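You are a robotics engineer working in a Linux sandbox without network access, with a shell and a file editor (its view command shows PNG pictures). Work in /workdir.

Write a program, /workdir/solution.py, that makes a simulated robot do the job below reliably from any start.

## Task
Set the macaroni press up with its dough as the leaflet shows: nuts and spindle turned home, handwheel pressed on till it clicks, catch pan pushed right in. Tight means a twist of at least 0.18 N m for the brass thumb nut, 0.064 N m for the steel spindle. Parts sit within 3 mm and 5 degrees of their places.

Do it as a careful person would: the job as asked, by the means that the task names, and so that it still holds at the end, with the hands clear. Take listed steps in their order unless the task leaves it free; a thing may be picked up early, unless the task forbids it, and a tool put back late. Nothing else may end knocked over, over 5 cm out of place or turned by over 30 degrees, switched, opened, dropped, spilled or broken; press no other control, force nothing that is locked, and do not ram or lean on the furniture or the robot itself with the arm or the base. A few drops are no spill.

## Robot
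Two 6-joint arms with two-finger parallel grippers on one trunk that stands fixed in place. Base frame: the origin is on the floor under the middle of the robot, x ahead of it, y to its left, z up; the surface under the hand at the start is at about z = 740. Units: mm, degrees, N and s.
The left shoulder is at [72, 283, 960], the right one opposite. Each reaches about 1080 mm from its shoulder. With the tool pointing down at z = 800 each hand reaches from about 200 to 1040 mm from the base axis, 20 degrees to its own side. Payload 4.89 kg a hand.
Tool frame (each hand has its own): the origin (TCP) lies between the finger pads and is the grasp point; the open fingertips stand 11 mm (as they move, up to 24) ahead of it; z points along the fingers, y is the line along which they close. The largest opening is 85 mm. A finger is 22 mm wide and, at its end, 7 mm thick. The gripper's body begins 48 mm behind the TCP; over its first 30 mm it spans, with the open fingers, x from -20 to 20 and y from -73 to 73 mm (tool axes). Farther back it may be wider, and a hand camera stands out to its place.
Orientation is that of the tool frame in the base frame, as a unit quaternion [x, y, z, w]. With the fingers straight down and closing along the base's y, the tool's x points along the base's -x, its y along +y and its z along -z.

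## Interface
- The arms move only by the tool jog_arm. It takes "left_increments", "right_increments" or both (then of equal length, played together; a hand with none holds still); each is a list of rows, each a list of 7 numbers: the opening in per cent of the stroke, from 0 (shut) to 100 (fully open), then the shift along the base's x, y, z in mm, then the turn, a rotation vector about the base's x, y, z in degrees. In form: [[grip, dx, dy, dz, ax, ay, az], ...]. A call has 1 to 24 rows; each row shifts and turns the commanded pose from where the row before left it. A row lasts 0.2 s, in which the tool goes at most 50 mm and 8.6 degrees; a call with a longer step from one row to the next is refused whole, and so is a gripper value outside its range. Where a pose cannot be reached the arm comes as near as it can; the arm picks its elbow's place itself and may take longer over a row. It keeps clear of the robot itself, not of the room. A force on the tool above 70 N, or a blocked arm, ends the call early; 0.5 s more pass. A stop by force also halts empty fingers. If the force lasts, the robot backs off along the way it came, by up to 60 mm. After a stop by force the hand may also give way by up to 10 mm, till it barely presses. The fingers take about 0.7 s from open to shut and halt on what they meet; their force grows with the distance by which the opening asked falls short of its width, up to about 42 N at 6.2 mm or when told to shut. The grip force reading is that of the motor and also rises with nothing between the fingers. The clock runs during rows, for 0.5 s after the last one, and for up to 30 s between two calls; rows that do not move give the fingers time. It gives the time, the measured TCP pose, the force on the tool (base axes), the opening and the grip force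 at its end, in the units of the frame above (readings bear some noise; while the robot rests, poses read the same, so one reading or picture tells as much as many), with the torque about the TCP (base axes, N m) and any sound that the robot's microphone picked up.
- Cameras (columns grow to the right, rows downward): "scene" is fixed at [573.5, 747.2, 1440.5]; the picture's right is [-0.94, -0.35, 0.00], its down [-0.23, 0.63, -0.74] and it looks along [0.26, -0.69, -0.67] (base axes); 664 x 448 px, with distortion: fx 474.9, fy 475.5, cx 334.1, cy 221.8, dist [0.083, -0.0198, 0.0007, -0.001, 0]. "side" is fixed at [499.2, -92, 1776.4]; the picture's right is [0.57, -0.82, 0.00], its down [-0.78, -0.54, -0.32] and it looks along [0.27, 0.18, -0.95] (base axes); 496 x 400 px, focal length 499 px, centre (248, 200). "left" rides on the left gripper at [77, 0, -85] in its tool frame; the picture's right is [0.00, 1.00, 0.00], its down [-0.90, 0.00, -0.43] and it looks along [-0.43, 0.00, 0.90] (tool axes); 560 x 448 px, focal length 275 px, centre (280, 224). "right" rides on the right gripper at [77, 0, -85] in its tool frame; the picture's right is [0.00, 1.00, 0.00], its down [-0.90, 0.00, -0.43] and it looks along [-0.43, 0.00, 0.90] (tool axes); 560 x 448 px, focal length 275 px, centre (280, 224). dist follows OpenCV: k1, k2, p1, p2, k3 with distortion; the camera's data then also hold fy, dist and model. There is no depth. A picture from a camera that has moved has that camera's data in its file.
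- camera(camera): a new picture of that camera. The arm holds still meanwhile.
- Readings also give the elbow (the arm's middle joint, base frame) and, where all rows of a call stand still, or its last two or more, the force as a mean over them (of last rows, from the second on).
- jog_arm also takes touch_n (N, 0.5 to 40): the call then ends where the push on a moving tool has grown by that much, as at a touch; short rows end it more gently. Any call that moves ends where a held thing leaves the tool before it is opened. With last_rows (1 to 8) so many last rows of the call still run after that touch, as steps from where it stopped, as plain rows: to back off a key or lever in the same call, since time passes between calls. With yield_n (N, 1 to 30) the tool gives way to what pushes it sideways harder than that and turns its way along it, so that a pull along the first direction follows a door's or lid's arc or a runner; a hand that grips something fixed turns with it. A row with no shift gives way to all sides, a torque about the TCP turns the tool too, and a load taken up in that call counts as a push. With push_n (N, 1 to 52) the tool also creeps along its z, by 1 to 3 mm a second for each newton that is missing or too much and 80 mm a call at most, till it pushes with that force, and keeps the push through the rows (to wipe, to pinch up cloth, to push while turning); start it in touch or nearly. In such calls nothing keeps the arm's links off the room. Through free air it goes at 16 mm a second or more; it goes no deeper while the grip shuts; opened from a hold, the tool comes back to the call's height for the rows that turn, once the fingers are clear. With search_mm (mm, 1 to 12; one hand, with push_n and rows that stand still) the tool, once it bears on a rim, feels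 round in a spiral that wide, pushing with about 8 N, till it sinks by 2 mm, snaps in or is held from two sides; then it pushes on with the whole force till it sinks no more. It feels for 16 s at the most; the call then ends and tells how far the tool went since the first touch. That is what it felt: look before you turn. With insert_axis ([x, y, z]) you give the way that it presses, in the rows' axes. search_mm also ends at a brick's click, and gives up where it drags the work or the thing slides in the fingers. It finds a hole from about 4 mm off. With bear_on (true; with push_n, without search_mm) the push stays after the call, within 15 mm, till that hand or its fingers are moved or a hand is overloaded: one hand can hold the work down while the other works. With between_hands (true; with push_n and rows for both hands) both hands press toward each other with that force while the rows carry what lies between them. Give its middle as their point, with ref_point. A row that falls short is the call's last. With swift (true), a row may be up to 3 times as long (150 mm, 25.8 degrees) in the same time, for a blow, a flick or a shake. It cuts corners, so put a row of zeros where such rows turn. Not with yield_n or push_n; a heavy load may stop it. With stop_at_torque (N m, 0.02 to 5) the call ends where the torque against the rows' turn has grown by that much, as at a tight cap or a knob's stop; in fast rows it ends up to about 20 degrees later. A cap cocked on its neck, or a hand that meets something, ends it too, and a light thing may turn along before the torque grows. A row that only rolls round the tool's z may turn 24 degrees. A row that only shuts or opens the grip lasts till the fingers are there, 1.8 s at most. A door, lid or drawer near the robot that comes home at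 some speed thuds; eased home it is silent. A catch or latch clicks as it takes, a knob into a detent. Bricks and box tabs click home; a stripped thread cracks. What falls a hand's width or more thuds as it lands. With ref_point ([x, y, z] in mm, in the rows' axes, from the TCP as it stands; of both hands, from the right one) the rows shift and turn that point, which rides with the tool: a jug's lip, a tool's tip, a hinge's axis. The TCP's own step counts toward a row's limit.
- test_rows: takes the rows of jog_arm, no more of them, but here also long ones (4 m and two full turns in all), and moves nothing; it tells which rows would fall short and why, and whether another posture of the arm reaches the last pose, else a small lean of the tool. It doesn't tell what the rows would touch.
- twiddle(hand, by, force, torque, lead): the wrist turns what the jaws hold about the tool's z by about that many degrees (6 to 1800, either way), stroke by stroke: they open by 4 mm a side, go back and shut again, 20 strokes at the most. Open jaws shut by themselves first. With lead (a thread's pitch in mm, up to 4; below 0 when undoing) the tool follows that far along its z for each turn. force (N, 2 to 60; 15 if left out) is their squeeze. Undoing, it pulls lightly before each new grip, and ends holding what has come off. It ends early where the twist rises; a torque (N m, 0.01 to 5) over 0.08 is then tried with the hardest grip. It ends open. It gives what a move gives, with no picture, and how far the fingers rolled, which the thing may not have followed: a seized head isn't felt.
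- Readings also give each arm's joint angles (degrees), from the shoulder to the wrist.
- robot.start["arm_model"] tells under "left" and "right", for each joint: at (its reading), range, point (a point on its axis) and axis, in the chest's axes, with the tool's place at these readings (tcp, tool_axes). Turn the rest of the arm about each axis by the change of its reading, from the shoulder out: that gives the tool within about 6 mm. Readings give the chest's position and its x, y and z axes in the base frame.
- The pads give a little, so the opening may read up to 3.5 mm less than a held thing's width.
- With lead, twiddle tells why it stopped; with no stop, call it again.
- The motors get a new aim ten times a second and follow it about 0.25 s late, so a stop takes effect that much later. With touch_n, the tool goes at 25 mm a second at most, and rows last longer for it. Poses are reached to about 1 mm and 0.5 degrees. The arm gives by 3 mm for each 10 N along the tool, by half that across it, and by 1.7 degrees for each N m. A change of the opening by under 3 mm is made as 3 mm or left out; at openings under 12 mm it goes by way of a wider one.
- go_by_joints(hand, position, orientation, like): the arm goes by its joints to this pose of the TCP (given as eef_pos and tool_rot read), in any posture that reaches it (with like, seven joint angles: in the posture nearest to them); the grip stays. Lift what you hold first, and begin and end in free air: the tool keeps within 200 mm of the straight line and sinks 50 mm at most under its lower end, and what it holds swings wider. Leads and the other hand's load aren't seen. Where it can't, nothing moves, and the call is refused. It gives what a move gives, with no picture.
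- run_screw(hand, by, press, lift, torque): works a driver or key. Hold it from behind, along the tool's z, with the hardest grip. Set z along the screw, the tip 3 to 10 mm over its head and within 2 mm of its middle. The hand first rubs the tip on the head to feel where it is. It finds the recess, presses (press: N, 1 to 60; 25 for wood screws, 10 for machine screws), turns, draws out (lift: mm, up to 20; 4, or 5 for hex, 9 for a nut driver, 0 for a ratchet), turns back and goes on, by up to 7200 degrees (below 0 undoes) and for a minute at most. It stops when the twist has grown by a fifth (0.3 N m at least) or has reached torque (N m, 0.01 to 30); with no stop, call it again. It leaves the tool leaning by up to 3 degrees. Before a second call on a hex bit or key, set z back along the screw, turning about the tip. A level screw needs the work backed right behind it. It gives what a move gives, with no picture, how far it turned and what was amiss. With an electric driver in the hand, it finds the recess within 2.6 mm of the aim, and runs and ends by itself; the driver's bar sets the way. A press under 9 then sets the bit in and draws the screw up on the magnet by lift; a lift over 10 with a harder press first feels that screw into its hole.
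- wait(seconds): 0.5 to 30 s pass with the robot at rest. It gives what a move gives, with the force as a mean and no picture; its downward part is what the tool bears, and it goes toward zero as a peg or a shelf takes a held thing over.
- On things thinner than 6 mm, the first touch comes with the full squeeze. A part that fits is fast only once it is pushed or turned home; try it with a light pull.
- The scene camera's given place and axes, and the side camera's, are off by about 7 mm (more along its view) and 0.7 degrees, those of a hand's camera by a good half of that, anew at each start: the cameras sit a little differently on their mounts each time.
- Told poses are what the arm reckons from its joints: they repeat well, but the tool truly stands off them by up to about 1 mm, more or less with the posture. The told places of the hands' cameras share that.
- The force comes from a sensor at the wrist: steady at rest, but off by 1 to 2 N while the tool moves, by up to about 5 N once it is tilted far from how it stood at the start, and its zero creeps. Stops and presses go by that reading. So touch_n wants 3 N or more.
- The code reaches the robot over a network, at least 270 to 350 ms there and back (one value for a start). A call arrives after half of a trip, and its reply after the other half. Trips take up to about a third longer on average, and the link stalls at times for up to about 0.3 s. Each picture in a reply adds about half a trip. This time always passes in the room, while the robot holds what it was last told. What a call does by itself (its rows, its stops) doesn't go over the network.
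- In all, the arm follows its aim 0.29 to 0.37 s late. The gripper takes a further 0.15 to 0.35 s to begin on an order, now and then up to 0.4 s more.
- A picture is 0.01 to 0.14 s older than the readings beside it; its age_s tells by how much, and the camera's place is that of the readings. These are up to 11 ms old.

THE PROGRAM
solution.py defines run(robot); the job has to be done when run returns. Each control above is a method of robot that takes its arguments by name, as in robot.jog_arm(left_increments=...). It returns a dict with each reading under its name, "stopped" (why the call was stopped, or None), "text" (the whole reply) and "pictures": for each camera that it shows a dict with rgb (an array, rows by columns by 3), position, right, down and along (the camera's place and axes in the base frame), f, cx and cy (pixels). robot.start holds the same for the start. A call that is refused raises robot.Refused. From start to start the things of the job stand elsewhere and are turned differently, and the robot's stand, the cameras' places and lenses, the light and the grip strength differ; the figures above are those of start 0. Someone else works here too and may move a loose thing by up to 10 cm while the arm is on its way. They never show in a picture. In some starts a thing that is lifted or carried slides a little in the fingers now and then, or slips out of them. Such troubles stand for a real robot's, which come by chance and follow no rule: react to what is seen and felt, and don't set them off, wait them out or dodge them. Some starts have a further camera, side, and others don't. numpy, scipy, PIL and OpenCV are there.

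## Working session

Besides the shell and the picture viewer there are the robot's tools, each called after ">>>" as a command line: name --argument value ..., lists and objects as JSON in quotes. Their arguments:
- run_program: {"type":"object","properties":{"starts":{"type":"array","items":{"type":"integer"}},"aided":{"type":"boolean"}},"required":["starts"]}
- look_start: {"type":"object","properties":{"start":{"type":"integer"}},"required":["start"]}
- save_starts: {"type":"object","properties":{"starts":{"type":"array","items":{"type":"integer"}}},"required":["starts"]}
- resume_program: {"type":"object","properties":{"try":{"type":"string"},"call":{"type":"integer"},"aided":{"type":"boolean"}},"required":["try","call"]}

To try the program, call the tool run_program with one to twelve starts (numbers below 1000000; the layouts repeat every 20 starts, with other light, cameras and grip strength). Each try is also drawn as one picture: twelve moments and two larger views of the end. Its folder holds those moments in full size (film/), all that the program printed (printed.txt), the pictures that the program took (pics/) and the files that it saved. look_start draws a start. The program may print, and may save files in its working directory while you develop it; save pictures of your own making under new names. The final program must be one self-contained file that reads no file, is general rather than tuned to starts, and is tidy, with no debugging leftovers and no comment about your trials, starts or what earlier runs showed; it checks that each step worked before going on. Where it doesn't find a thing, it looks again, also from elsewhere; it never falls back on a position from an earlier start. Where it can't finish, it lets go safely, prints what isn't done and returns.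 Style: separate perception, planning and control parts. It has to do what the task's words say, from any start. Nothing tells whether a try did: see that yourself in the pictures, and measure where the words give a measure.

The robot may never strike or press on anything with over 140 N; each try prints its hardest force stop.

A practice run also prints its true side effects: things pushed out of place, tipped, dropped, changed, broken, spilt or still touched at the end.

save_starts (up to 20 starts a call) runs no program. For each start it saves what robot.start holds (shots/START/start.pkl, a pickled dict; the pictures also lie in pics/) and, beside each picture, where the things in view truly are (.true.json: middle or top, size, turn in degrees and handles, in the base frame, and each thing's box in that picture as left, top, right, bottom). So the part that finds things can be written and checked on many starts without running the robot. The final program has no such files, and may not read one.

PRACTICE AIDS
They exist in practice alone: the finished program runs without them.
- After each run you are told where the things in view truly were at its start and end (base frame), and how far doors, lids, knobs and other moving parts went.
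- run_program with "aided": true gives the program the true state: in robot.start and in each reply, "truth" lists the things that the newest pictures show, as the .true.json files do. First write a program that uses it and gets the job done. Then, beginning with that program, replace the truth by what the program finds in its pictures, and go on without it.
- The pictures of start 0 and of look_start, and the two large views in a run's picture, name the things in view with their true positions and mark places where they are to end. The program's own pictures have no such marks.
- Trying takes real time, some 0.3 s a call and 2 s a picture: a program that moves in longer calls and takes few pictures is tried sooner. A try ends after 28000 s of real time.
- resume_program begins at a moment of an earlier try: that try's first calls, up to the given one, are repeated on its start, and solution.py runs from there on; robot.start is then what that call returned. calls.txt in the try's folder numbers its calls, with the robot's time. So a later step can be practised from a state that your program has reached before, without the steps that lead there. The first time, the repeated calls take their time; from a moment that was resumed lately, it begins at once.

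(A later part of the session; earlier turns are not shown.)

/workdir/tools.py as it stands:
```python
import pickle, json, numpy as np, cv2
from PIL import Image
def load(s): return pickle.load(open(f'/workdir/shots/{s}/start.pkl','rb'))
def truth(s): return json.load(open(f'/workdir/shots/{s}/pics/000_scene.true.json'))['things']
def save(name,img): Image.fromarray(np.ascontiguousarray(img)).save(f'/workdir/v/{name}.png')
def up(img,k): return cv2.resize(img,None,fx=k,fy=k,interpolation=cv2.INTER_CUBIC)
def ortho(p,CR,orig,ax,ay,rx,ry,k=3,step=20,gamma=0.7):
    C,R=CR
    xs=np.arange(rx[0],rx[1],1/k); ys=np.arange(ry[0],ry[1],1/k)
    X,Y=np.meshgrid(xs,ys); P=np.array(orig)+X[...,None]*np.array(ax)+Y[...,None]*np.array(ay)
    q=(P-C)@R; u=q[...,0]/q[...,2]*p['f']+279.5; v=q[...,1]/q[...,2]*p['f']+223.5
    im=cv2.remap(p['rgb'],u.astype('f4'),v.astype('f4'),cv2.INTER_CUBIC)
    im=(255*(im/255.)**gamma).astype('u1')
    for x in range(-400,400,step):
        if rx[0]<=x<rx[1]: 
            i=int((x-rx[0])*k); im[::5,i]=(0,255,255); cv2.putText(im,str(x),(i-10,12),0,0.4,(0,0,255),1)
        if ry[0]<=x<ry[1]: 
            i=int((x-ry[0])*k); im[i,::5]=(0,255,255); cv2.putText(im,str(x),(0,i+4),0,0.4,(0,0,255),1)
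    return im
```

```bash
cd /workdir && cat src/d_control.py
```

```text
# ======================================================================================
# Control
# ======================================================================================

OPEN = 85.0
SEEN = 0.42  # the score from which a sighting is believed
ATTEMPTS = 5


class Setback(Exception):
    """A step went wrong; another attempt may put it right."""


def steps_through(poses):
    return [np.r_[b.p - a.p, turn_between(a.R, b.R)] for a, b in zip(poses, poses[1:])]


def eased_steps(start, end, pace, roll=0.0):
    """Rows of a straight move that begins and ends at half its pace (mm a row)."""
    angle = abs(roll) + np.linalg.norm(turn_between(start.R, end.R @ turn(-UP * roll)))
    length = max(np.linalg.norm(end.p - start.p) / pace, angle / 8.3)
    if length < 0.003:
        return []
    count = int(np.ceil(length))
    shares = np.r_[0, (np.arange(count) + 0.5) / count, 1] if length > 0.3 else [0, 1]
    return steps_through([between(start, end, roll, share) for share in shares])


def pause(rows):
    return [np.zeros(6)] * rows


class Arm:
    """The moves and readings of one arm."""

    def __init__(self, robot, side, scene):
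        self.robot, self.side, self.scene = robot, side, scene
        self.outward = 1 if side == "left" else -1
        self.chain, self.camera = Chain(robot.start, side), Camera()
        self.opening, self.grasp, self.sounds = OPEN, None, ""
        self.offset = told_tool_pose(robot.start["pictures"][side]).p - robot.start[side + "_eef_pos"]
        self._take(robot.start)

    def _take(self, reply):
        self.reply = reply
        self.pose = Pose(self.read("eef_pos") + self.offset, Rotation.from_quat(self.read("tool_rot")).as_matrix())
        self.sounds += str(reply.get("heard") or "")

    def read(self, name):
        return np.array(self.reply[f"{self.side}_{name}"], float)

    @property
    def roll(self):
        return self.chain.sense * self.read("joint angles")[6]

    def look(self):
        picture = self.robot.camera(camera=self.side)["pictures"][self.side]
        return View(picture, self.camera, self.read("gripper_width"))

    def jog(self, steps, **options):
        """Runs rows of shift and turn; tells why they were stopped, if they were."""
        for first in range(0, len(steps), 24):
            rows = [[100 * self.opening / OPEN, *map(float, step)] for step in steps[first:first + 24]]
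            self._take(self.robot.jog_arm(**{self.side + "_increments": rows}, **options))
            if self.reply["stopped"]:
                return self.reply["stopped"]
        return None

    def move(self, steps):
        stopped = self.jog(steps)
        if stopped:
            raise Setback(stopped)

    def set_fingers(self, opening):
        self.opening = float(np.clip(opening, 0, OPEN))
        self.move(pause(1))

    def glide(self, pose, pace=20):
        self.move(eased_steps(self.pose, pose, pace) + pause(2))

    def line_up(self, pose):
        for _ in range(3):
            if np.abs(gap(self.pose, pose) / six(0.25, 0.25)).max() < 1:
                break
            self.glide(pose, 10)

    def travel(self, pose):
        """Goes up, across and down to a pose."""
        posture = self.chain.posture(pose)
        if posture is None:
            raise Setback("a pose is out of reach")
        roll = posture[0] - self.roll
        hand = self.grasp.load if self.grasp else hand_spheres(max(self.opening, self.read("gripper_width")))
        rise, fall = plan_route(self.scene, self.chain, self.pose, pose, roll, hand)
        pace = 30 if self.grasp else 45
        self.move(eased_steps(self.pose, rise, pace) + eased_steps(rise, fall, pace, roll)
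                  + eased_steps(fall, pose, 22) + pause(2))

    def creep(self, pose, pace=2.0, touch=5.0):
        """Goes toward a pose until something is touched; gives the way that is left."""
        start = self.pose
        angle = np.linalg.norm(turn_between(start.R, pose.R))
        count = int(max(np.linalg.norm(pose.p - start.p) / pace, angle / 2)) + 1
        if not self.jog(steps_through([between(start, pose, 0, i / count) for i in range(count + 1)]), touch_n=touch):
            self.jog(pause(2))
        return (pose.p - self.pose.p) @ unit(pose.p - start.p)

    def holds(self, grip):
        return abs(self.read("gripper_width") - grip.width) < (9 if self.opening else 4.5) \
            and self.read("finger_force") > 1.5

    def park(self):
        self.opening = OPEN
        self.travel(Pose([430, self.outward * 420, 1040], pointing_down()))


class Screwing:
    """Turns a held nut or spindle home, stroke by stroke."""

    FIRST, LAST = -165.0, 135.0  # the wrist's roll in a stroke; what is left beyond it serves to tighten

    def __init__(self, arm, seat):
        self.arm, self.thread, self.grip = arm, seat.thread, arm.grasp.grip
        self.home = arm.scene.stand(seat.pose.p)
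        self.height = (arm.pose @ arm.grasp.hold.inverse()).p[2] - self.home[2]
        self.zero = 0.0

    def _rows(self, angle, size, pitch):
        count = int(np.ceil(abs(angle) / size))
        return [np.r_[-UP * pitch * angle / count / 360, self.arm.pose.axis * angle / count]] * count

    def _turn(self, rows, **options):
        before = self.arm.pose.p[2]
        stopped = self.arm.jog(rows, **options)
        self.height -= before - self.arm.pose.p[2]
        if not self.arm.holds(self.grip):
            raise Setback("it left the fingers while it was turned")
        return stopped

    def catch(self):
        """The first stroke, about the thread's own axis and under a light push."""
        arm = self.arm
        axis = (arm.pose @ arm.grasp.hold.inverse()).p
        poses = [Pose(axis, turn(-UP * angle)) @ arm.pose.shifted(-axis) for angle in np.arange(0, self.LAST - arm.roll, 8)]
        self._turn(steps_through(poses) + pause(1), push_n=5, stop_at_torque=2 * self.thread.torque)

    def regrip(self):
        arm, grip = self.arm, self.grip
        level = self.home[2] + self.height + grip.middle[2] - grip.depth + finger_reach(grip.width)
        pose = Pose([*self.home[:2], level], pointing_down(arm.pose.yaw + 180))
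        back = (arm.roll - self.FIRST + 4) // grip.spins.step * grip.spins.step
        arm.set_fingers(grip.width + 14)
        arm.grasp = None
        arm.line_up(pose)
        arm.move(self._rows(-back, 23, 0) + pause(2))
        self.zero = arm.read("moment")[2]
        arm.set_fingers(0)

    def tighten(self):
        for _ in range(9):
            self._turn(self._rows(3, 3, self.thread.pitch) + pause(2))
            if self.arm.read("moment")[2] - self.zero >= self.thread.torque:
                return True
        return False

    def run(self):
        thread = self.thread
        self.catch()
        for _ in range(int(self.height / thread.pitch * 1.2) + 6):
            self.regrip()
            rows = self._rows(self.LAST - self.arm.roll, thread.speed, thread.pitch)
            if self._turn(rows, stop_at_torque=0.6 * thread.torque) and self.tighten():
                if self.height > 3:
                    raise Setback("it is jammed short of home")
                return
        raise Setback("it does not get tight")


class Job:
    def __init__(self, robot):
        self.robot, self.scene = robot, Scene()
        self.left, self.right = self.arms = [Arm(robot, side, self.scene) for side in ("left", "right")]
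        self.busy = None

    def use(self, arm):
        if self.busy not in (None, arm):
            self.busy.park()
        self.busy = arm
        return arm

    def view_from(self, arm, position, yaw=0.0, lean=0.0):
        arm.opening = OPEN
        arm.travel(plan_look(self.scene, arm.chain, position, pointing_down(yaw, lean)))
        return arm.look()

    # ---- finding things

    def stand_in(self, view):
        found = search([view], STAND, lattice(np.arange(400, 950, 6), np.arange(-350, 350, 6), [TABLE]))
        return found[0].pose if found and found[0].score > 0.4 else None

    def find_stand(self, arm):
        for x, y in ((700, 0), (600, 120), (780, -120), (520, -120), (800, 150)):
            self.scene.stand = self.stand_in(self.view_from(arm, [x, y * arm.outward, 1045])) or self.scene.stand
            if self.scene.stand:
                return
        raise Setback("the stand is not to be seen")

    def calibrate(self, arm):
        views = []
        for yaw, lean, ahead, z in ((-60, 0, 30, 1000), (0, -12, 70, 1030), (60, 0, 30, 1000)):
            position = self.scene.stand.p * [1, 1, 0] + turn(UP * yaw * arm.outward) @ [ahead, 0, z]
            views.append(self.view_from(arm, position, yaw * arm.outward, lean))
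        arm.camera.mount = NOMINAL_MOUNT
        self.scene.stand, support = calibrate(arm.camera, views, self.scene.stand)
        if support < 0.5:
            self.scene.stand = None
            raise Setback("the stand does not look as it should")

    def follow_stand(self, arm, view):
        """Brings the stand's pose up to date."""
        covers = self.scene.press()[1:]
        if arm.grasp:
            covers.append((arm.grasp.part.shape, view.tool @ arm.grasp.hold.inverse()))
        slack = six([2, 2, 0.4], [0.02, 0.02, 1])
        pose, support = fit([view], STAND.shape, self.scene.stand, slack, (5, 3, 2, 1.5, 1.5), covers)
        if support < 0.35:
            self.scene.stand = self.stand_in(view) or self.scene.stand
            raise Setback("the stand is not where it was")
        self.scene.stand = pose

    def survey(self, arm, parts, wide=False):
        """Looks over an arm's side of the table for parts."""
        scene = self.scene
        x, y = scene.stand.p[:2]
        spots = [(-50, 330), (110, 300), (30, 170)] + [(-110, 60), (-130, 250), (150, 90), (40, 450)] * wide
        views = [self.view_from(arm, [min(x + ahead, 850), y + aside * arm.outward, 1045]) for ahead, aside in spots]
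        scene.views = [view for view in scene.views if view.camera is not arm.camera] + views
        if not scene.leaflet:
            found = search(views, LEAFLET, scene.cells(np.arange(x + 60, 1050, 5), np.arange(-300, 400, 5))[::2])
            scene.leaflet = found[0].pose if found and found[0].score > SEEN else None
        cells = scene.cells(np.arange(330, 980, 3), y + arm.outward * np.arange(-60 * wide, 560, 3))
        for part in parts:
            scene.loose = [seen for seen in scene.loose if seen.part is not part]
            missing = sum(seat.part is part for seat in SEATS if seat not in scene.seated) or 1
            for seen in search(views, part, cells, part.rests + part.fallen * wide, 12)[:missing]:
                if seen.score > SEEN and all(seen.score > other.score or np.linalg.norm(other.middle - seen.middle) > 22
                                             for other in scene.loose):
                    scene.note(seen)

    def known(self, part):
        return max((seen for seen in self.scene.loose if seen.part is part), key=lambda seen: seen.score, default=None)

    def arm_for(self, seen):
        return self.left if seen.middle[1] > self.scene.stand.p[1] else self.right

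    def locate(self, part):
        """A sighting of a part; where there is none, each side of the table is looked over again."""
        for arm in sorted(self.arms, key=lambda arm: arm is not self.busy):
            if not self.known(part):
                self.survey(self.use(arm), [part], wide=True)
        if not self.known(part):
            raise Setback("it is not to be seen")
        return self.known(part)

    def look_closely(self, arm, seen):
        """Two views from near by, and the sighting that they bear out."""
        scene, part = self.scene, seen.part
        for _ in range(3):
            x, y = seen.pose([0, -20 * (part is PAN), part.height / 2])[:2]
            z = 865 + max(part.height, 55) / 2
            views = [self.view_from(arm, [x, y, z], yaw) for yaw in sorted((-40, 40), key=lambda a: abs(a + arm.roll))]
            scene.forget(seen)
            for reach, rests in ((40 + 30 * (part is PAN), part.rests), (150, part.rests + part.fallen)):
                cells = scene.cells(*(middle + np.arange(-reach, reach, 2.5) for middle in (x, y)))
                found = search(views, part, cells, rests + [seen.pose.R])
                if found and found[0].score > SEEN:
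                    break
            else:
                break
            near, seen = seen.middle, examine(views, found[0])
            scene.note(seen)
            if np.linalg.norm(seen.middle - near) < 30:
                return views, seen
        raise Setback("it is not where it was")

    # ---- taking and putting down

    def take(self, part):
        """Picks a part up; gives the arm that holds it."""
        scene, seen = self.scene, self.locate(part)
        arm = self.use(self.arm_for(seen))
        views, seen = self.look_closely(arm, seen)
        if part is SPINDLE and seen.pose.tilt < 10:
            scene.holder = Pose(seen.pose.p)
        cost, grasp = (plan_pan_grasp if part is PAN else plan_grasp)(scene, arm.chain, seen)
        if cost > 12:
            raise Setback("there is no room to take it")
        arm.opening = grasp.opening
        arm.travel(grasp.tool.shifted(-grasp.tool.axis * STANDOFF))
        views.append(arm.look())
        latest = examine(views, seen)
        if refine(views[-1:], part, latest.pose, six(1, 2), (2, 1.5)).score < 0.3:
            raise Setback("it was moved")
        grasp.tool = latest.pose @ seen.pose.inverse() @ grasp.tool
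        arm.line_up(grasp.tool.shifted(-grasp.tool.axis * (STANDOFF - 8)))
        if arm.creep(grasp.tool, 3) > 3.5:
            raise Setback("the fingers met something")
        grasp.hold = grasp.hold @ grasp.tool.inverse() @ arm.pose
        self.grip(arm, grasp)
        scene.forget(seen)
        try:
            arm.glide(arm.pose.shifted(UP * (45 if part is SPINDLE else 25)), 10)
            if not arm.holds(grasp.grip):
                raise Setback("it slipped out")
        except Setback:
            scene.note(seen)
            raise
        return arm

    def grip(self, arm, grasp):
        """Shuts the fingers: fully on a rigid part, only by a few newtons on the dough."""
        for opening in (40, 37) if grasp.part is DOUGH else (0,):
            arm.set_fingers(opening)
            arm.move(pause(2))
            if arm.read("finger_force") > 2.4:
                break
        if not arm.holds(grasp.grip):
            raise Setback("the fingers missed it")
        arm.grasp = grasp

    def check_hold(self, arm, view):
        grasp = arm.grasp
        expected = grasp.hold.inverse()
        pose, support = held_pose(view, grasp.part, expected, expected(grasp.grip.middle))
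        if not arm.holds(grasp.grip):
            raise Setback("it slipped out")
        if support > 0.4:
            grasp.hold = pose.inverse()

    def let_go(self, arm, width, rise=45):
        arm.set_fingers(width + 14)
        arm.grasp = None
        arm.glide(arm.pose.shifted(-arm.pose.axis * rise), 12)

    def put_down(self, arm):
        """Stands the held part upright on a free spot."""
        grasp = arm.grasp
        cost, spot = plan_put_down(self.scene, arm.chain, grasp)
        if spot is None:
            raise Setback("there is no room to put it down")
        above = UP * (55 if grasp.part is SPINDLE else 30)
        arm.travel(spot.shifted(above) @ grasp.hold)
        self.check_hold(arm, arm.look())
        arm.line_up(spot.shifted(above) @ grasp.hold)
        arm.creep(spot.shifted(-UP * (1 if grasp.part is DOUGH else 4)) @ grasp.hold, touch=3)
        self.let_go(arm, grasp.grip.width + 6)
        self.scene.note(Sighting(grasp.part, spot, 1.0))

    def recover(self):
        """After a setback: puts down what is still held, or else opens the fingers, and rises."""
        arm = self.busy
        arm.jog(pause(2))
        if arm.grasp and arm.holds(arm.grasp.grip):
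            arm.creep(arm.pose.shifted(UP * min(40, HIGHEST - arm.pose.p[2])), 4, 12)
            self.put_down(arm)
            return
        if arm.grasp and arm.grasp.part not in [seen.part for seen in self.scene.loose]:
            self.scene.note(Sighting(arm.grasp.part, Pose([*arm.pose.p[:2], BOARD]), 1.0))
        arm.grasp = None
        if arm.pose.p[2] < HIGHEST - 30:
            arm.set_fingers(max(arm.opening, arm.read("gripper_width") + 12))
            arm.creep(arm.pose.shifted(-arm.pose.axis * 30), 4, 12)

    # ---- putting the press together

    def bring(self, arm, seat):
        """Carries the held part to just over its seat and lines it up; gives where it is to be lowered to."""
        scene, grasp = self.scene, arm.grasp
        place = plan_seating(scene, arm.chain, grasp, seat)[1]
        if place is None:
            raise Setback("its place is out of reach")
        near = seat.mouth - seat.rest + 12
        for height in sorted({max(near, 207 - place.p[2]), near}, reverse=True):
            over = place.shifted(UP * height)
            if arm.pose.p[2] > scene.stand(over.p)[2] and np.linalg.norm((arm.pose.p - scene.stand(over.p))[:2]) < 20:
                arm.glide(scene.stand @ over @ grasp.hold, 15)
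            else:
                arm.travel(scene.stand @ over @ grasp.hold)
            view = arm.look()
            self.check_hold(arm, view)
            self.follow_stand(arm, view)
        arm.line_up(scene.stand @ over @ grasp.hold)
        return scene.stand @ place @ grasp.hold

    def lower(self, arm, seat, tool):
        """Lowers the held part until it bears; feels round for the way in if it stands on a rim."""
        beyond = 0 if seat.part is DOUGH else 3
        allowed = max(2.2, (seat.mouth - seat.rest) / 3)
        if arm.creep(tool.shifted(-UP * beyond), touch=3 if seat.part is DOUGH else 5) - beyond > allowed \
                and seat.part is not DOUGH:
            arm.jog(pause(3), push_n=10, search_mm=4, insert_axis=[0, 0, -1])
        if not arm.holds(arm.grasp.grip):
            raise Setback("it slipped out")
        if arm.pose.p[2] - tool.p[2] > allowed:
            raise Setback("it does not go in")

    def click_on(self, arm):
        for force in (18, 30, 45):
            if "snap" not in arm.sounds:
                arm.jog(pause(6), push_n=force)
        if "snap" not in arm.sounds:
            raise Setback("it does not click")

    def view_of_seat(self, arm, seat):
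        position = self.scene.stand(seat.pose.p) + UP * (seat.part.height + 45)
        view = self.view_from(arm, position, wrap(arm.pose.yaw + 180))
        self.follow_stand(arm, view)
        return view

    def is_seated(self, arm, seat):
        view, pose = self.view_of_seat(arm, seat), self.scene.stand @ seat.pose
        return seat_check(view, seat.part, pose, self.scene.press())

    def put_in(self, seat):
        part = seat.part
        arm = self.take(part)
        if arm.grasp.lean:
            self.put_down(arm)
            arm = self.take(part)
        width, arm.sounds = arm.grasp.grip.width, ""
        self.lower(arm, seat, self.bring(arm, seat))
        if seat.thread:
            Screwing(arm, seat).run()
        if part is HANDWHEEL:
            self.click_on(arm)
        self.let_go(arm, width, 25)
        if not self.is_seated(arm, seat):
            raise Setback("it does not sit in its place")
        self.scene.seated.append(seat)

    def lay_pan(self):
        """Leads the pan's nose under the deck and sets it down between the rails."""
        scene, arm = self.scene, self.take(PAN)
        grasp = arm.grasp
        entry = plan_pan_entry(scene, arm.chain, grasp)[1]
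        arm.travel(scene.stand @ entry.shifted(UP * 110) @ grasp.hold)
        view = arm.look()
        self.check_hold(arm, view)
        self.follow_stand(arm, view)
        arm.line_up(scene.stand @ entry.shifted(UP * 70) @ grasp.hold)
        for pose in (entry, PAN_LAID.shifted(UP * PAN_LIFT)):
            if arm.creep(scene.stand @ pose @ grasp.hold, 3) > 4:
                raise Setback("it meets the press")
            arm.line_up(scene.stand @ pose @ grasp.hold)
        arm.creep(scene.stand @ PAN_LAID.shifted(-UP * 2) @ grasp.hold, 1.5, 4)
        arm.set_fingers(grasp.opening)
        arm.grasp = None
        arm.glide(arm.pose.shifted(UP * 40), 10)
        self.pan_on_stand(arm)

    def pan_on_stand(self, arm):
        """The pan's pose in the stand's frame."""
        scene = self.scene
        out = -scene.stand.R[:, 1]
        yaw = np.degrees(np.arctan2(-out[1], -out[0]))
        views = [self.view_from(arm, scene.stand.p + out * 60 + UP * 260, wrap(yaw + side)) for side in (-30, 30)]
        self.follow_stand(arm, views[-1])
        found = [refine(views, PAN, scene.stand @ PAN_HOME.pose.shifted([0, -way, 0]), six([2, 4, 1], [1, 1, 3]),
                        covers=scene.press()) for way in range(0, 80, 6)]
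        best = max(found, key=lambda seen: seen.score)
        if best.score < 0.3:
            raise Setback("it is not on the stand")
        return scene.stand.inverse() @ best.pose

    def push_pan(self):
        scene = self.scene
        way = 10 - self.pan_on_stand(self.busy).p[1]
        plans = [(*plan_pan_push(scene, arm.chain, way), arm) for arm in self.arms]
        cost, home, arm = min(plans, key=lambda plan: plan[0] + 0.1 * (plan[2] is not self.busy))
        if cost > 12:
            raise Setback("there is no room to push it")
        inward = scene.stand.R[:, 1]
        self.use(arm).set_fingers(0)
        arm.travel(home.shifted(UP * 35 - inward * way))
        if arm.creep(home.shifted(-inward * way), 3) > 3:
            raise Setback("the fingers met something")
        arm.line_up(home.shifted(-inward * way))
        if arm.creep(home.shifted(inward * 5), 2, 6) > 7.5:
            arm.creep(home.shifted(inward * 5), 1, 12)
        arm.glide(arm.pose.shifted(-inward * 15), 8)
        arm.glide(arm.pose.shifted(UP * 50), 12)
        if np.linalg.norm(self.pan_on_stand(arm).p - PAN_HOME.pose.p) > 2.5:
            raise Setback("it is not right in")

    # ---- the whole job

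    def get_to_know(self, arm, parts):
        self.use(arm)
        if not self.scene.stand:
            self.find_stand(arm)
        self.calibrate(arm)
        self.survey(arm, parts)

    def attempt(self, name, step, *arguments):
        for _ in range(ATTEMPTS):
            try:
                step(*arguments)
                print(f"{name}: done")
                return
            except (Setback, self.robot.Refused) as trouble:
                print(f"{name}: {trouble}")
                self.recover()
        raise Setback(f"{name} failed")

    def run(self):
        self.busy = self.left
        self.attempt("right side", self.get_to_know, self.right, [BRIDGE, NUT, SPINDLE, HANDWHEEL])
        self.attempt("left side", self.get_to_know, self.left, [DIE, BARREL, DOUGH, PLUNGER, PAN])
        pan = self.known(PAN)
        pan_turn = plan_pan_turn(self.scene, self.arm_for(pan).chain, pan) if pan else len(SEATS)
        for count, seat in enumerate(SEATS, 1):
            self.attempt(seat.part.name, self.put_in, seat)
            if count == pan_turn:
                self.attempt("pan laid", self.lay_pan)
        self.attempt("pan pushed in", self.push_pan)
        self.busy.park()


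def run(robot):
    Job(robot).run()
```

```bash
cd /workdir && cat src/z_debug.py
```

```text
(no output)
```

```bash
cd /workdir && cat z_debug.py; cat ds.py; cat dev.py; ls runs | tail -30
```

```text
# ---------------------------------------------------------------- development only
import pickle as _pk, traceback as _tb, time as _time
np.set_printoptions(precision=2,suppress=True,linewidth=200)
_LOG=open('log.txt','w'); _PICS=[]; _T=[0.0]; _TRUTH={}
def _log(*a): print(f'{_T[0]:6.1f}',*a,file=_LOG,flush=True)
def _ps(p): return 'None' if p is None else f'{p.p.round(1)} y{p.yaw:.0f} t{p.tilt:.1f}'
def _wrap(owner,name,after):
    f=owner[name] if isinstance(owner,dict) else getattr(owner,name)
    def g(*a,**k):
        r=f(*a,**k); after(r,*a,**k); return r
    if isinstance(owner,dict): owner[name]=g
    else: setattr(owner,name,g)
def _truth(reply):
    for t in reply.get('truth') or []:
        if 'nut' in t['name']: _TRUTH.setdefault('nut',{})[t['centre'][2]>900,round(t['centre'][0]/40),round(t['centre'][1]/40)]=t
        else: _TRUTH[t['name'].split()[-1]]=t
    _TRUTH['last']=reply.get('truth')
def _tr(name): return [(t['centre'],t.get('yaw'),t.get('tilt')) for t in _TRUTH.get('last') or [] if t['name'].endswith(name)]
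def _jog(r,arm,steps,**o):
    _T[0]=arm.reply.get('time_s',_T[0]); _truth(arm.reply)
    _log(f'  jog {arm.side[0]} n{len(steps)} {o or ""} p{arm.pose.p.round(1)} roll{arm.roll:.0f} w{arm.read("gripper_width")}/{arm.opening:.0f} ff{arm.read("finger_force")} F{arm.read("contact_force")} Mz{arm.read("moment")[2]}',(r or '')[:130],arm.reply.get('heard') or '')
_wrap(Arm,'jog',_jog)
def _look(arm):
    r=arm.robot.camera(camera=arm.side); pic=r['pictures'][arm.side]; _truth(r)
    v=View(pic,arm.camera,arm.read('gripper_width')); v.index=len(_PICS); g=arm.grasp
    _PICS.append(dict(pic,rgb=cv2.imencode('.png',pic['rgb'])[1],side=arm.side,w=float(arm.read('gripper_width')),mount=(arm.camera.mount.p,arm.camera.mount.R),truth=r.get('truth'),
        stand=arm.scene.stand and (arm.scene.stand.p,arm.scene.stand.R),seated=len(arm.scene.seated),held=g and (g.part.name,g.hold.p,g.hold.R)))
    _log(f' look #{v.index} {arm.side[0]}',(v.tool.p-arm.pose.p).round(1)); return v
Arm.look=_look
G=globals()
_wrap(G,'search',lambda r,views,part,*a,**k:_log(' search',part.name,[v.index for v in views],[f'{s.score:.2f} {_ps(s.pose)}' for s in r[:3]]))
_wrap(G,'examine',lambda r,views,s:_log(' examine',r.part.name,f'{r.score:.2f}',_ps(r.pose),r.middle.round(1),_tr(r.part.name)))
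_wrap(G,'calibrate',lambda r,cam,*a:_log(' calibrate',_ps(r[0]),f'{r[1]:.2f}',gap(NOMINAL_MOUNT,cam.mount)*[1,1,1,57,57,57]))
_wrap(G,'held_pose',lambda r,v,part,e,pv:_log(' held',part.name,f'{r[1]:.2f}',gap(e,r[0])*[1,1,1,57,57,57],'at',(v.tool@r[0])([0,0,part.height/2]).round(1),_tr(part.name)))
for _n in ('plan_grasp','plan_pan_grasp'):
    _wrap(G,_n,lambda r,*a:_log(' grasp',f'{r[0]:.2f}',r[1] and f'lean {r[1].lean} spare {r[1].spare} {_ps(r[1].tool)}'))
for _n in ('plan_seating','plan_put_down','plan_pan_push'):
    _wrap(G,_n,lambda r,*a,_n=_n:_log(' '+_n,f'{r[0]:.2f}',_ps(r[1])))
_wrap(G,'plan_pan_turn',lambda r,*a:_log(' pan turn',r))
_wrap(G,'seat_check',lambda r,v,part,*a:_log(' seat check',part.name,r,_tr(part.name)))
_wrap(Job,'follow_stand',lambda r,j,a,v:_log(' stand',_ps(j.scene.stand),'%.2f'%fit([v],STAND.shape,j.scene.stand,six(.1,.01),(1.5,),j.scene.press()[1:]+([(a.grasp.part.shape,v.tool@a.grasp.hold.inverse())] if a.grasp else []))[1]))
_wrap(Job,'pan_on_stand',lambda r,j,a:_log(' pan on stand',_ps(r),_tr('pan')))
_wrap(Job,'lower',lambda r,j,a,seat,tool:_log(' lowered',seat.part.name,(a.pose.p-tool.p).round(1),_tr(seat.part.name)))
_wrap(Screwing,'_turn',lambda r,s,*a,**k:_log(f' screw height {s.height:.1f} twist {s.arm.read("moment")[2]-s.zero:.2f}',_tr('nut' if s.thread.pitch<2 else 'spindle')))
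_print=print
def print(*a,**k):
    if 'file' not in k:
        _log('==',*a)
        if str(a[0]).endswith('done'): return
    _print(*a,**k)
_run=run
def run(robot):
    try: _run(robot)
    except Exception: _log(_tb.format_exc()); _print(_tb.format_exc()[-600:])
    finally: _pk.dump(_PICS,open('pics.pkl','wb'))
import pickle, glob, numpy as np, cv2
from tools import save, up
RUNS={int(p.split('start')[1]):p for p in sorted(glob.glob('/workdir/runs/01[01]_start*')) if glob.glob(p+'/ex.pkl')}
def ld(s): return pickle.load(open(RUNS[s]+'/ex.pkl','rb'))
def sheet(ims,cols):
    ims=list(ims)
    while len(ims)%cols: ims.append(np.zeros_like(ims[0]))
    return np.vstack([np.hstack(ims[i:i+cols]) for i in range(0,len(ims),cols)])
import glob
for f in sorted(glob.glob('/workdir/src/[a-z]_*.py')): exec(compile(open(f).read(),f,'exec'))
from ds import *
np.set_printoptions(precision=2,suppress=True,linewidth=170)
def tru(d,n,key='start'):
    return [t for t in d[key]['truth'] if t['name'].endswith(n)]
def stand_true(d):
    t=tru(d,'stand')[0]; R=turn(UP*t['yaw']); return Pose(np.r_[t['centre'][:2],TABLE]+20*R[:,1],R)
def draw(view,items,k=3,crop=None,pad=15,size=None):
    im=up(view.rgb,k).copy(); allp=[]
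    for shape,pose in items:
        P,px,n=expected_edges(view,shape,pose); allp.append(px)
        for q in px: cv2.circle(im,tuple(((q+0.5)*k*4-2).astype(int)),3,(0,255,255),-1,cv2.LINE_AA,2)
    if size:
        a=np.vstack(allp); c=(a.min(0)+a.max(0))/2*k if len(a) else np.array([280,224])*k
        return cv2.getRectSubPix(im,(size,size),tuple(map(float,c)))
    return im
CAL=pickle.load(open('/workdir/cal.pkl','rb'))
def camera_of(s,side):
    c=Camera(); c.mount=Pose(*CAL[s,side][:2]); return c
def stand_of(s,side): return Pose(*CAL[s,side][2:])
SIDE=dict(die='left',barrel='left',dough='left',plunger='left',pan='left',bridge='right',nut0='right',nut1='right',spindle='right',handwheel='right')
def true_of(d,n,key='start'):
    t=tru(d,n.rstrip('01'),key); return t[int(n[-1])] if n.startswith('nut') else t[0]
002_start4
003_start4
004_start4
005_start13
006_start13
007_start13
008_start13
009_start2
010_start0
010_start1
011_start23
011_start24
011_start25
011_start26
011_start27
011_start28
011_start29
011_start30
011_start31
012_start8
```

View /workdir/start0/pics/000_scene.png

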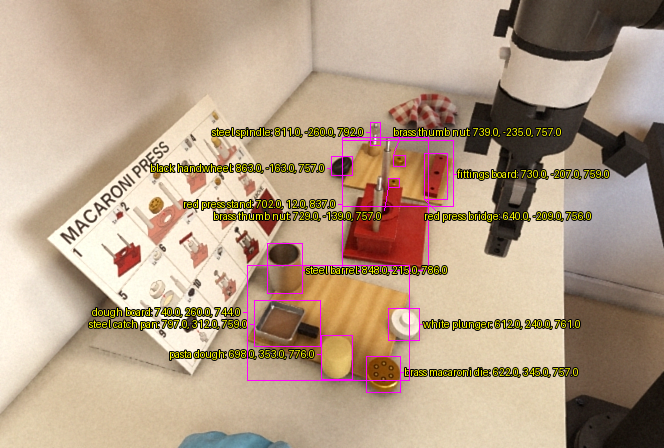

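>>> run_program --starts '[2,13,0]' --aided true

```text
start 2: the program ran to its end; ended at 48 s after 21 calls; force stops 0; side effects: none; picture: runs/013_start2/film.png
truly, at the start (base frame, mm): red press stand middle [683.0, -132.0, 837.0], turned -164.0 degrees; brass macaroni die middle [592.0, 73.0, 757.0], turned -154.0 degrees; steel barrel middle [791.0, 34.0, 786.0], turned -137.0 degrees; pasta dough middle [649.0, 176.0, 776.0], turned -48.0 degrees; white plunger middle [701.0, 63.0, 763.0], turned -86.0 degrees; red press bridge middle [580.0, -352.0, 756.0], turned 87.0 degrees; steel catch pan middle [764.0, 200.0, 759.0], turned -101.0 degrees; brass thumb nut middle [677.0, -274.0, 757.0], turned -127.0 degrees; brass thumb nut middle [667.0, -424.0, 757.0], turned 137.0 degrees; steel spindle middle [759.0, -414.0, 792.0], turned -89.0 degrees; black handwheel middle [777.0, -342.0, 762.0], turned 97.0 degrees; fittings board middle [677.0, -361.0, 759.0], turned -89.0 degrees; dough board middle [696.0, 108.0, 744.0], turned -86.0 degrees; blue t-shirt middle [698.0, 454.0, 784.0], its own corners (two of the hem, then the upper outer ends) [[809.0, 458.0, 743.0], [695.0, 455.0, 741.0], [798.0, 525.0, 741.0], [773.0, 395.0, 741.0]], the middle of its top edge [575.0, 486.0, 743.0], 12% lying open
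truly, at the end (base frame, mm): red press stand middle [683.0, -132.0, 837.0], turned -164.0 degrees; brass macaroni die middle [592.0, 73.0, 757.0], turned -154.0 degrees; steel barrel middle [791.0, 34.0, 786.0], turned -137.0 degrees; pasta dough middle [649.0, 176.0, 776.0], turned -48.0 degrees; white plunger middle [701.0, 63.0, 763.0], turned -86.0 degrees; red press bridge middle [580.0, -352.0, 756.0], turned 87.0 degrees; steel catch pan middle [764.0, 200.0, 759.0], turned -101.0 degrees; brass thumb nut middle [677.0, -274.0, 757.0], turned -127.0 degrees; brass thumb nut middle [667.0, -424.0, 757.0], turned 137.0 degrees; steel spindle middle [759.0, -414.0, 792.0], turned -89.0 degrees; black handwheel middle [777.0, -342.0, 762.0], turned 97.0 degrees; blue t-shirt middle [698.0, 454.0, 784.0], its own corners (two of the hem, then the upper outer ends) [[809.0, 458.0, 743.0], [695.0, 455.0, 741.0], [798.0, 525.0, 741.0], [773.0, 395.0, 741.0]], the middle of its top edge [575.0, 486.0, 743.0], 12% lying open; fittings board middle [677.0, -361.0, 759.0], turned -89.0 degrees; red napkin middle [669.0, -659.0, 758.0], its own corners [[664.0, -744.0, 741.0], [582.0, -625.0, 741.0], [612.0, -613.0, 741.0], [768.0, -626.0, 741.0]], 29% lying open
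left side: a pose is out of reach
left side: a pose is out of reach
left side: a pose is out of reach
left side: a pose is out of reach
left side: a pose is out of reach
Traceback (most recent call last):
  File "solution.py", line 1563, in run
    try: _run(robot)
         ~~~~^^^^^^^
  File "solution.py", line 1508, in run
    Job(robot).run()
    ~~~~~~~~~~~~~~^^
  File "solution.py", line 1496, in run
    self.attempt("left side", self.get_to_know, self.left, [DIE, BARREL, DOUGH, PLUNGER, PAN])
    ~~~~~~~~~~~~^^^^^^^^^^^^^^^^^^^^^^^^^^^^^^^^^^^^^^^^^^^^^^^^^^^^^^^^^^^^^^^^^^^^^^^^^^^^^^
  File "solution.py", line 1491, in attempt
    raise Setback(f"{name} failed")
<run_path>.Setback: left side failed

start 13: the program ran to its end; ended at 1258 s after 570 calls; force stops 0; side effects: none; picture: runs/013_start13/film.png
truly, at the start (base frame, mm): red press stand middle [621.0, 33.0, 837.0], turned -168.0 degrees; brass macaroni die middle [547.0, 230.0, 757.0], turned -92.0 degrees; steel barrel middle [739.0, 226.0, 786.0], turned -64.0 degrees; pasta dough middle [531.0, 323.0, 776.0], turned -17.0 degrees; white plunger middle [622.0, 212.0, 763.0], turned 29.0 degrees; red press bridge middle [550.0, -210.0, 756.0], turned -90.0 degrees; steel catch pan middle [667.0, 352.0, 759.0], turned -133.0 degrees; brass thumb nut middle [637.0, -181.0, 757.0], turned 2.0 degrees; brass thumb nut middle [610.0, -340.0, 748.0], turned 52.0 degrees; steel spindle middle [720.0, -265.0, 792.0], turned -90.0 degrees; black handwheel middle [689.0, -116.0, 762.0], turned 76.0 degrees; fittings board middle [640.0, -210.0, 759.0], turned -90.0 degrees; dough board middle [629.0, 272.0, 744.0], turned -92.0 degrees; press leaflet middle [908.0, 208.0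, 873.0], turned -93.0 degrees; blue t-shirt middle [647.0, 605.0, 784.0], its own corners (two of the hem, then the upper outer ends) [[759.0, 608.0, 743.0], [645.0, 605.0, 741.0], [747.0, 676.0, 741.0], [723.0, 545.0, 741.0]], the middle of its top edge [524.0, 636.0, 743.0], 12% lying open; red napkin middle [619.0, -508.0, 758.0], its own corners [[614.0, -593.0, 741.0], [533.0, -475.0, 741.0], [562.0, -463.0, 741.0], [719.0, -475.0, 741.0]], 29% lying open
truly, at the end (base frame, mm): red press stand middle [621.0, 33.0, 837.0], turned -168.0 degrees; brass macaroni die middle [624.0, 13.0, 814.0], turned -80.0 degrees; steel barrel middle [624.0, 13.0, 847.0], turned -68.0 degrees; pasta dough middle [626.0, 13.0, 849.0], turned -20.0 degrees; white plunger middle [625.0, 14.0, 891.0], turned 10.0 degrees; red press bridge middle [625.0, 14.0, 915.0], turned -169.0 degrees; steel catch pan middle [667.0, 352.0, 759.0], turned -133.0 degrees; brass thumb nut middle [688.0, 26.0, 930.0], turned 103.0 degrees; brass thumb nut middle [562.0, 0.0, 930.0], turned 169.0 degrees; steel spindle middle [625.0, 14.0, 950.0], turned -139.0 degrees; black handwheel middle [795.0, -57.0, 753.0], turned -120.0 degrees; fittings board middle [640.0, -210.0, 759.0], turned -90.0 degrees; press leaflet middle [908.0, 208.0, 873.0], turned -93.0 degrees; dough board middle [629.0, 272.0, 744.0], turned -92.0 degrees; blue t-shirt middle [647.0, 605.0, 784.0], its own corners (two of the hem, then the upper outer ends) [[759.0, 608.0, 743.0], [645.0, 605.0, 741.0], [747.0, 676.0, 741.0], [723.0, 545.0, 741.0]], the middle of its top edge [524.0, 636.0, 743.0], 12% lying open
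handwheel: stopped in row 5 (right hand): the held thing left the tool; the commanded pose is now the measured one
handwheel: it does not click
handwheel: it does not click
handwheel: it does not click
handwheel: it does not click
Traceback (most recent call last):
  File "solution.py", line 1563, in run
    try: _run(robot)
         ~~~~^^^^^^^
  File "solution.py", line 1508, in run
    Job(robot).run()
    ~~~~~~~~~~~~~~^^
  File "solution.py", line 1500, in run
    self.attempt(seat.part.name, self.put_in, seat)
    ~~~~~~~~~~~~^^^^^^^^^^^^^^^^^^^^^^^^^^^^^^^^^^^
  File "solution.py", line 1491, in attempt
    raise Setback(f"{name} failed")
<run_path>.Setback: handwheel failed

start 0: the program ran to its end; ended at 57 s after 33 calls; force stops 0; side effects: none; picture: runs/013_start0/film.png
truly, at the start (base frame, mm): red press stand middle [702.0, 12.0, 837.0], turned -82.0 degrees; brass macaroni die middle [622.0, 345.0, 757.0], turned 104.0 degrees; steel barrel middle [848.0, 215.0, 786.0], turned -46.0 degrees; pasta dough middle [698.0, 353.0, 776.0], turned -169.0 degrees; white plunger middle [612.0, 240.0, 761.0], turned 141.0 degrees; red press bridge middle [640.0, -209.0, 756.0], turned -88.0 degrees; steel catch pan middle [797.0, 312.0, 759.0], turned -90.0 degrees; brass thumb nut middle [729.0, -139.0, 757.0], turned -78.0 degrees; brass thumb nut middle [739.0, -235.0, 757.0], turned -106.0 degrees; steel spindle middle [811.0, -260.0, 792.0], turned -88.0 degrees; black handwheel middle [863.0, -163.0, 757.0], turned 84.0 degrees; fittings board middle [730.0, -207.0, 759.0], turned -88.0 degrees; dough board middle [740.0, 260.0, 744.0], turned -90.0 degrees
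truly, at the end (base frame, mm): red press stand middle [702.0, 12.0, 837.0], turned -82.0 degrees; brass macaroni die middle [622.0, 345.0, 757.0], turned 104.0 degrees; steel barrel middle [848.0, 215.0, 786.0], turned -46.0 degrees; pasta dough middle [698.0, 353.0, 776.0], turned -169.0 degrees; white plunger middle [612.0, 240.0, 761.0], turned 141.0 degrees; red press bridge middle [640.0, -209.0, 756.0], turned -88.0 degrees; steel catch pan middle [797.0, 312.0, 759.0], turned -90.0 degrees; brass thumb nut middle [729.0, -139.0, 757.0], turned -78.0 degrees; brass thumb nut middle [739.0, -235.0, 757.0], turned -106.0 degrees; steel spindle middle [811.0, -260.0, 792.0], turned -88.0 degrees; black handwheel middle [863.0, -163.0, 757.0], turned 84.0 degrees; dough board middle [740.0, 260.0, 744.0], turned -90.0 degrees; fittings board middle [730.0, -207.0, 759.0], turned -88.0 degrees; press leaflet middle [1016.0, 235.0, 873.0], turned -88.0 degrees; blue t-shirt middle [748.0, 604.0, 784.0], its own corners (two of the hem, then the upper outer ends) [[859.0, 608.0, 743.0], [745.0, 605.0, 741.0], [848.0, 675.0, 741.0], [823.0, 545.0, 741.0]], the middle of its top edge [625.0, 636.0, 743.0], 12% lying open
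right side: a pose is out of reach
right side: a pose is out of reach
right side: a pose is out of reach
right side: a pose is out of reach
right side: a pose is out of reach
Traceback (most recent call last):
  File "solution.py", line 1563, in run
    try: _run(robot)
         ~~~~^^^^^^^
  File "solution.py", line 1508, in run
    Job(robot).run()
    ~~~~~~~~~~~~~~^^
  File "solution.py", line 1495, in run
    self.attempt("right side", self.get_to_know, self.right, [BRIDGE, NUT, SPINDLE, HANDWHEEL])
    ~~~~~~~~~~~~^^^^^^^^^^^^^^^^^^^^^^^^^^^^^^^^^^^^^^^^^^^^^^^^^^^^^^^^^^^^^^^^^^^^^^^^^^^^^^^
  File "solution.py", line 1491, in attempt
    raise Setback(f"{name} failed")
<run_path>.Setback: right side failed
```

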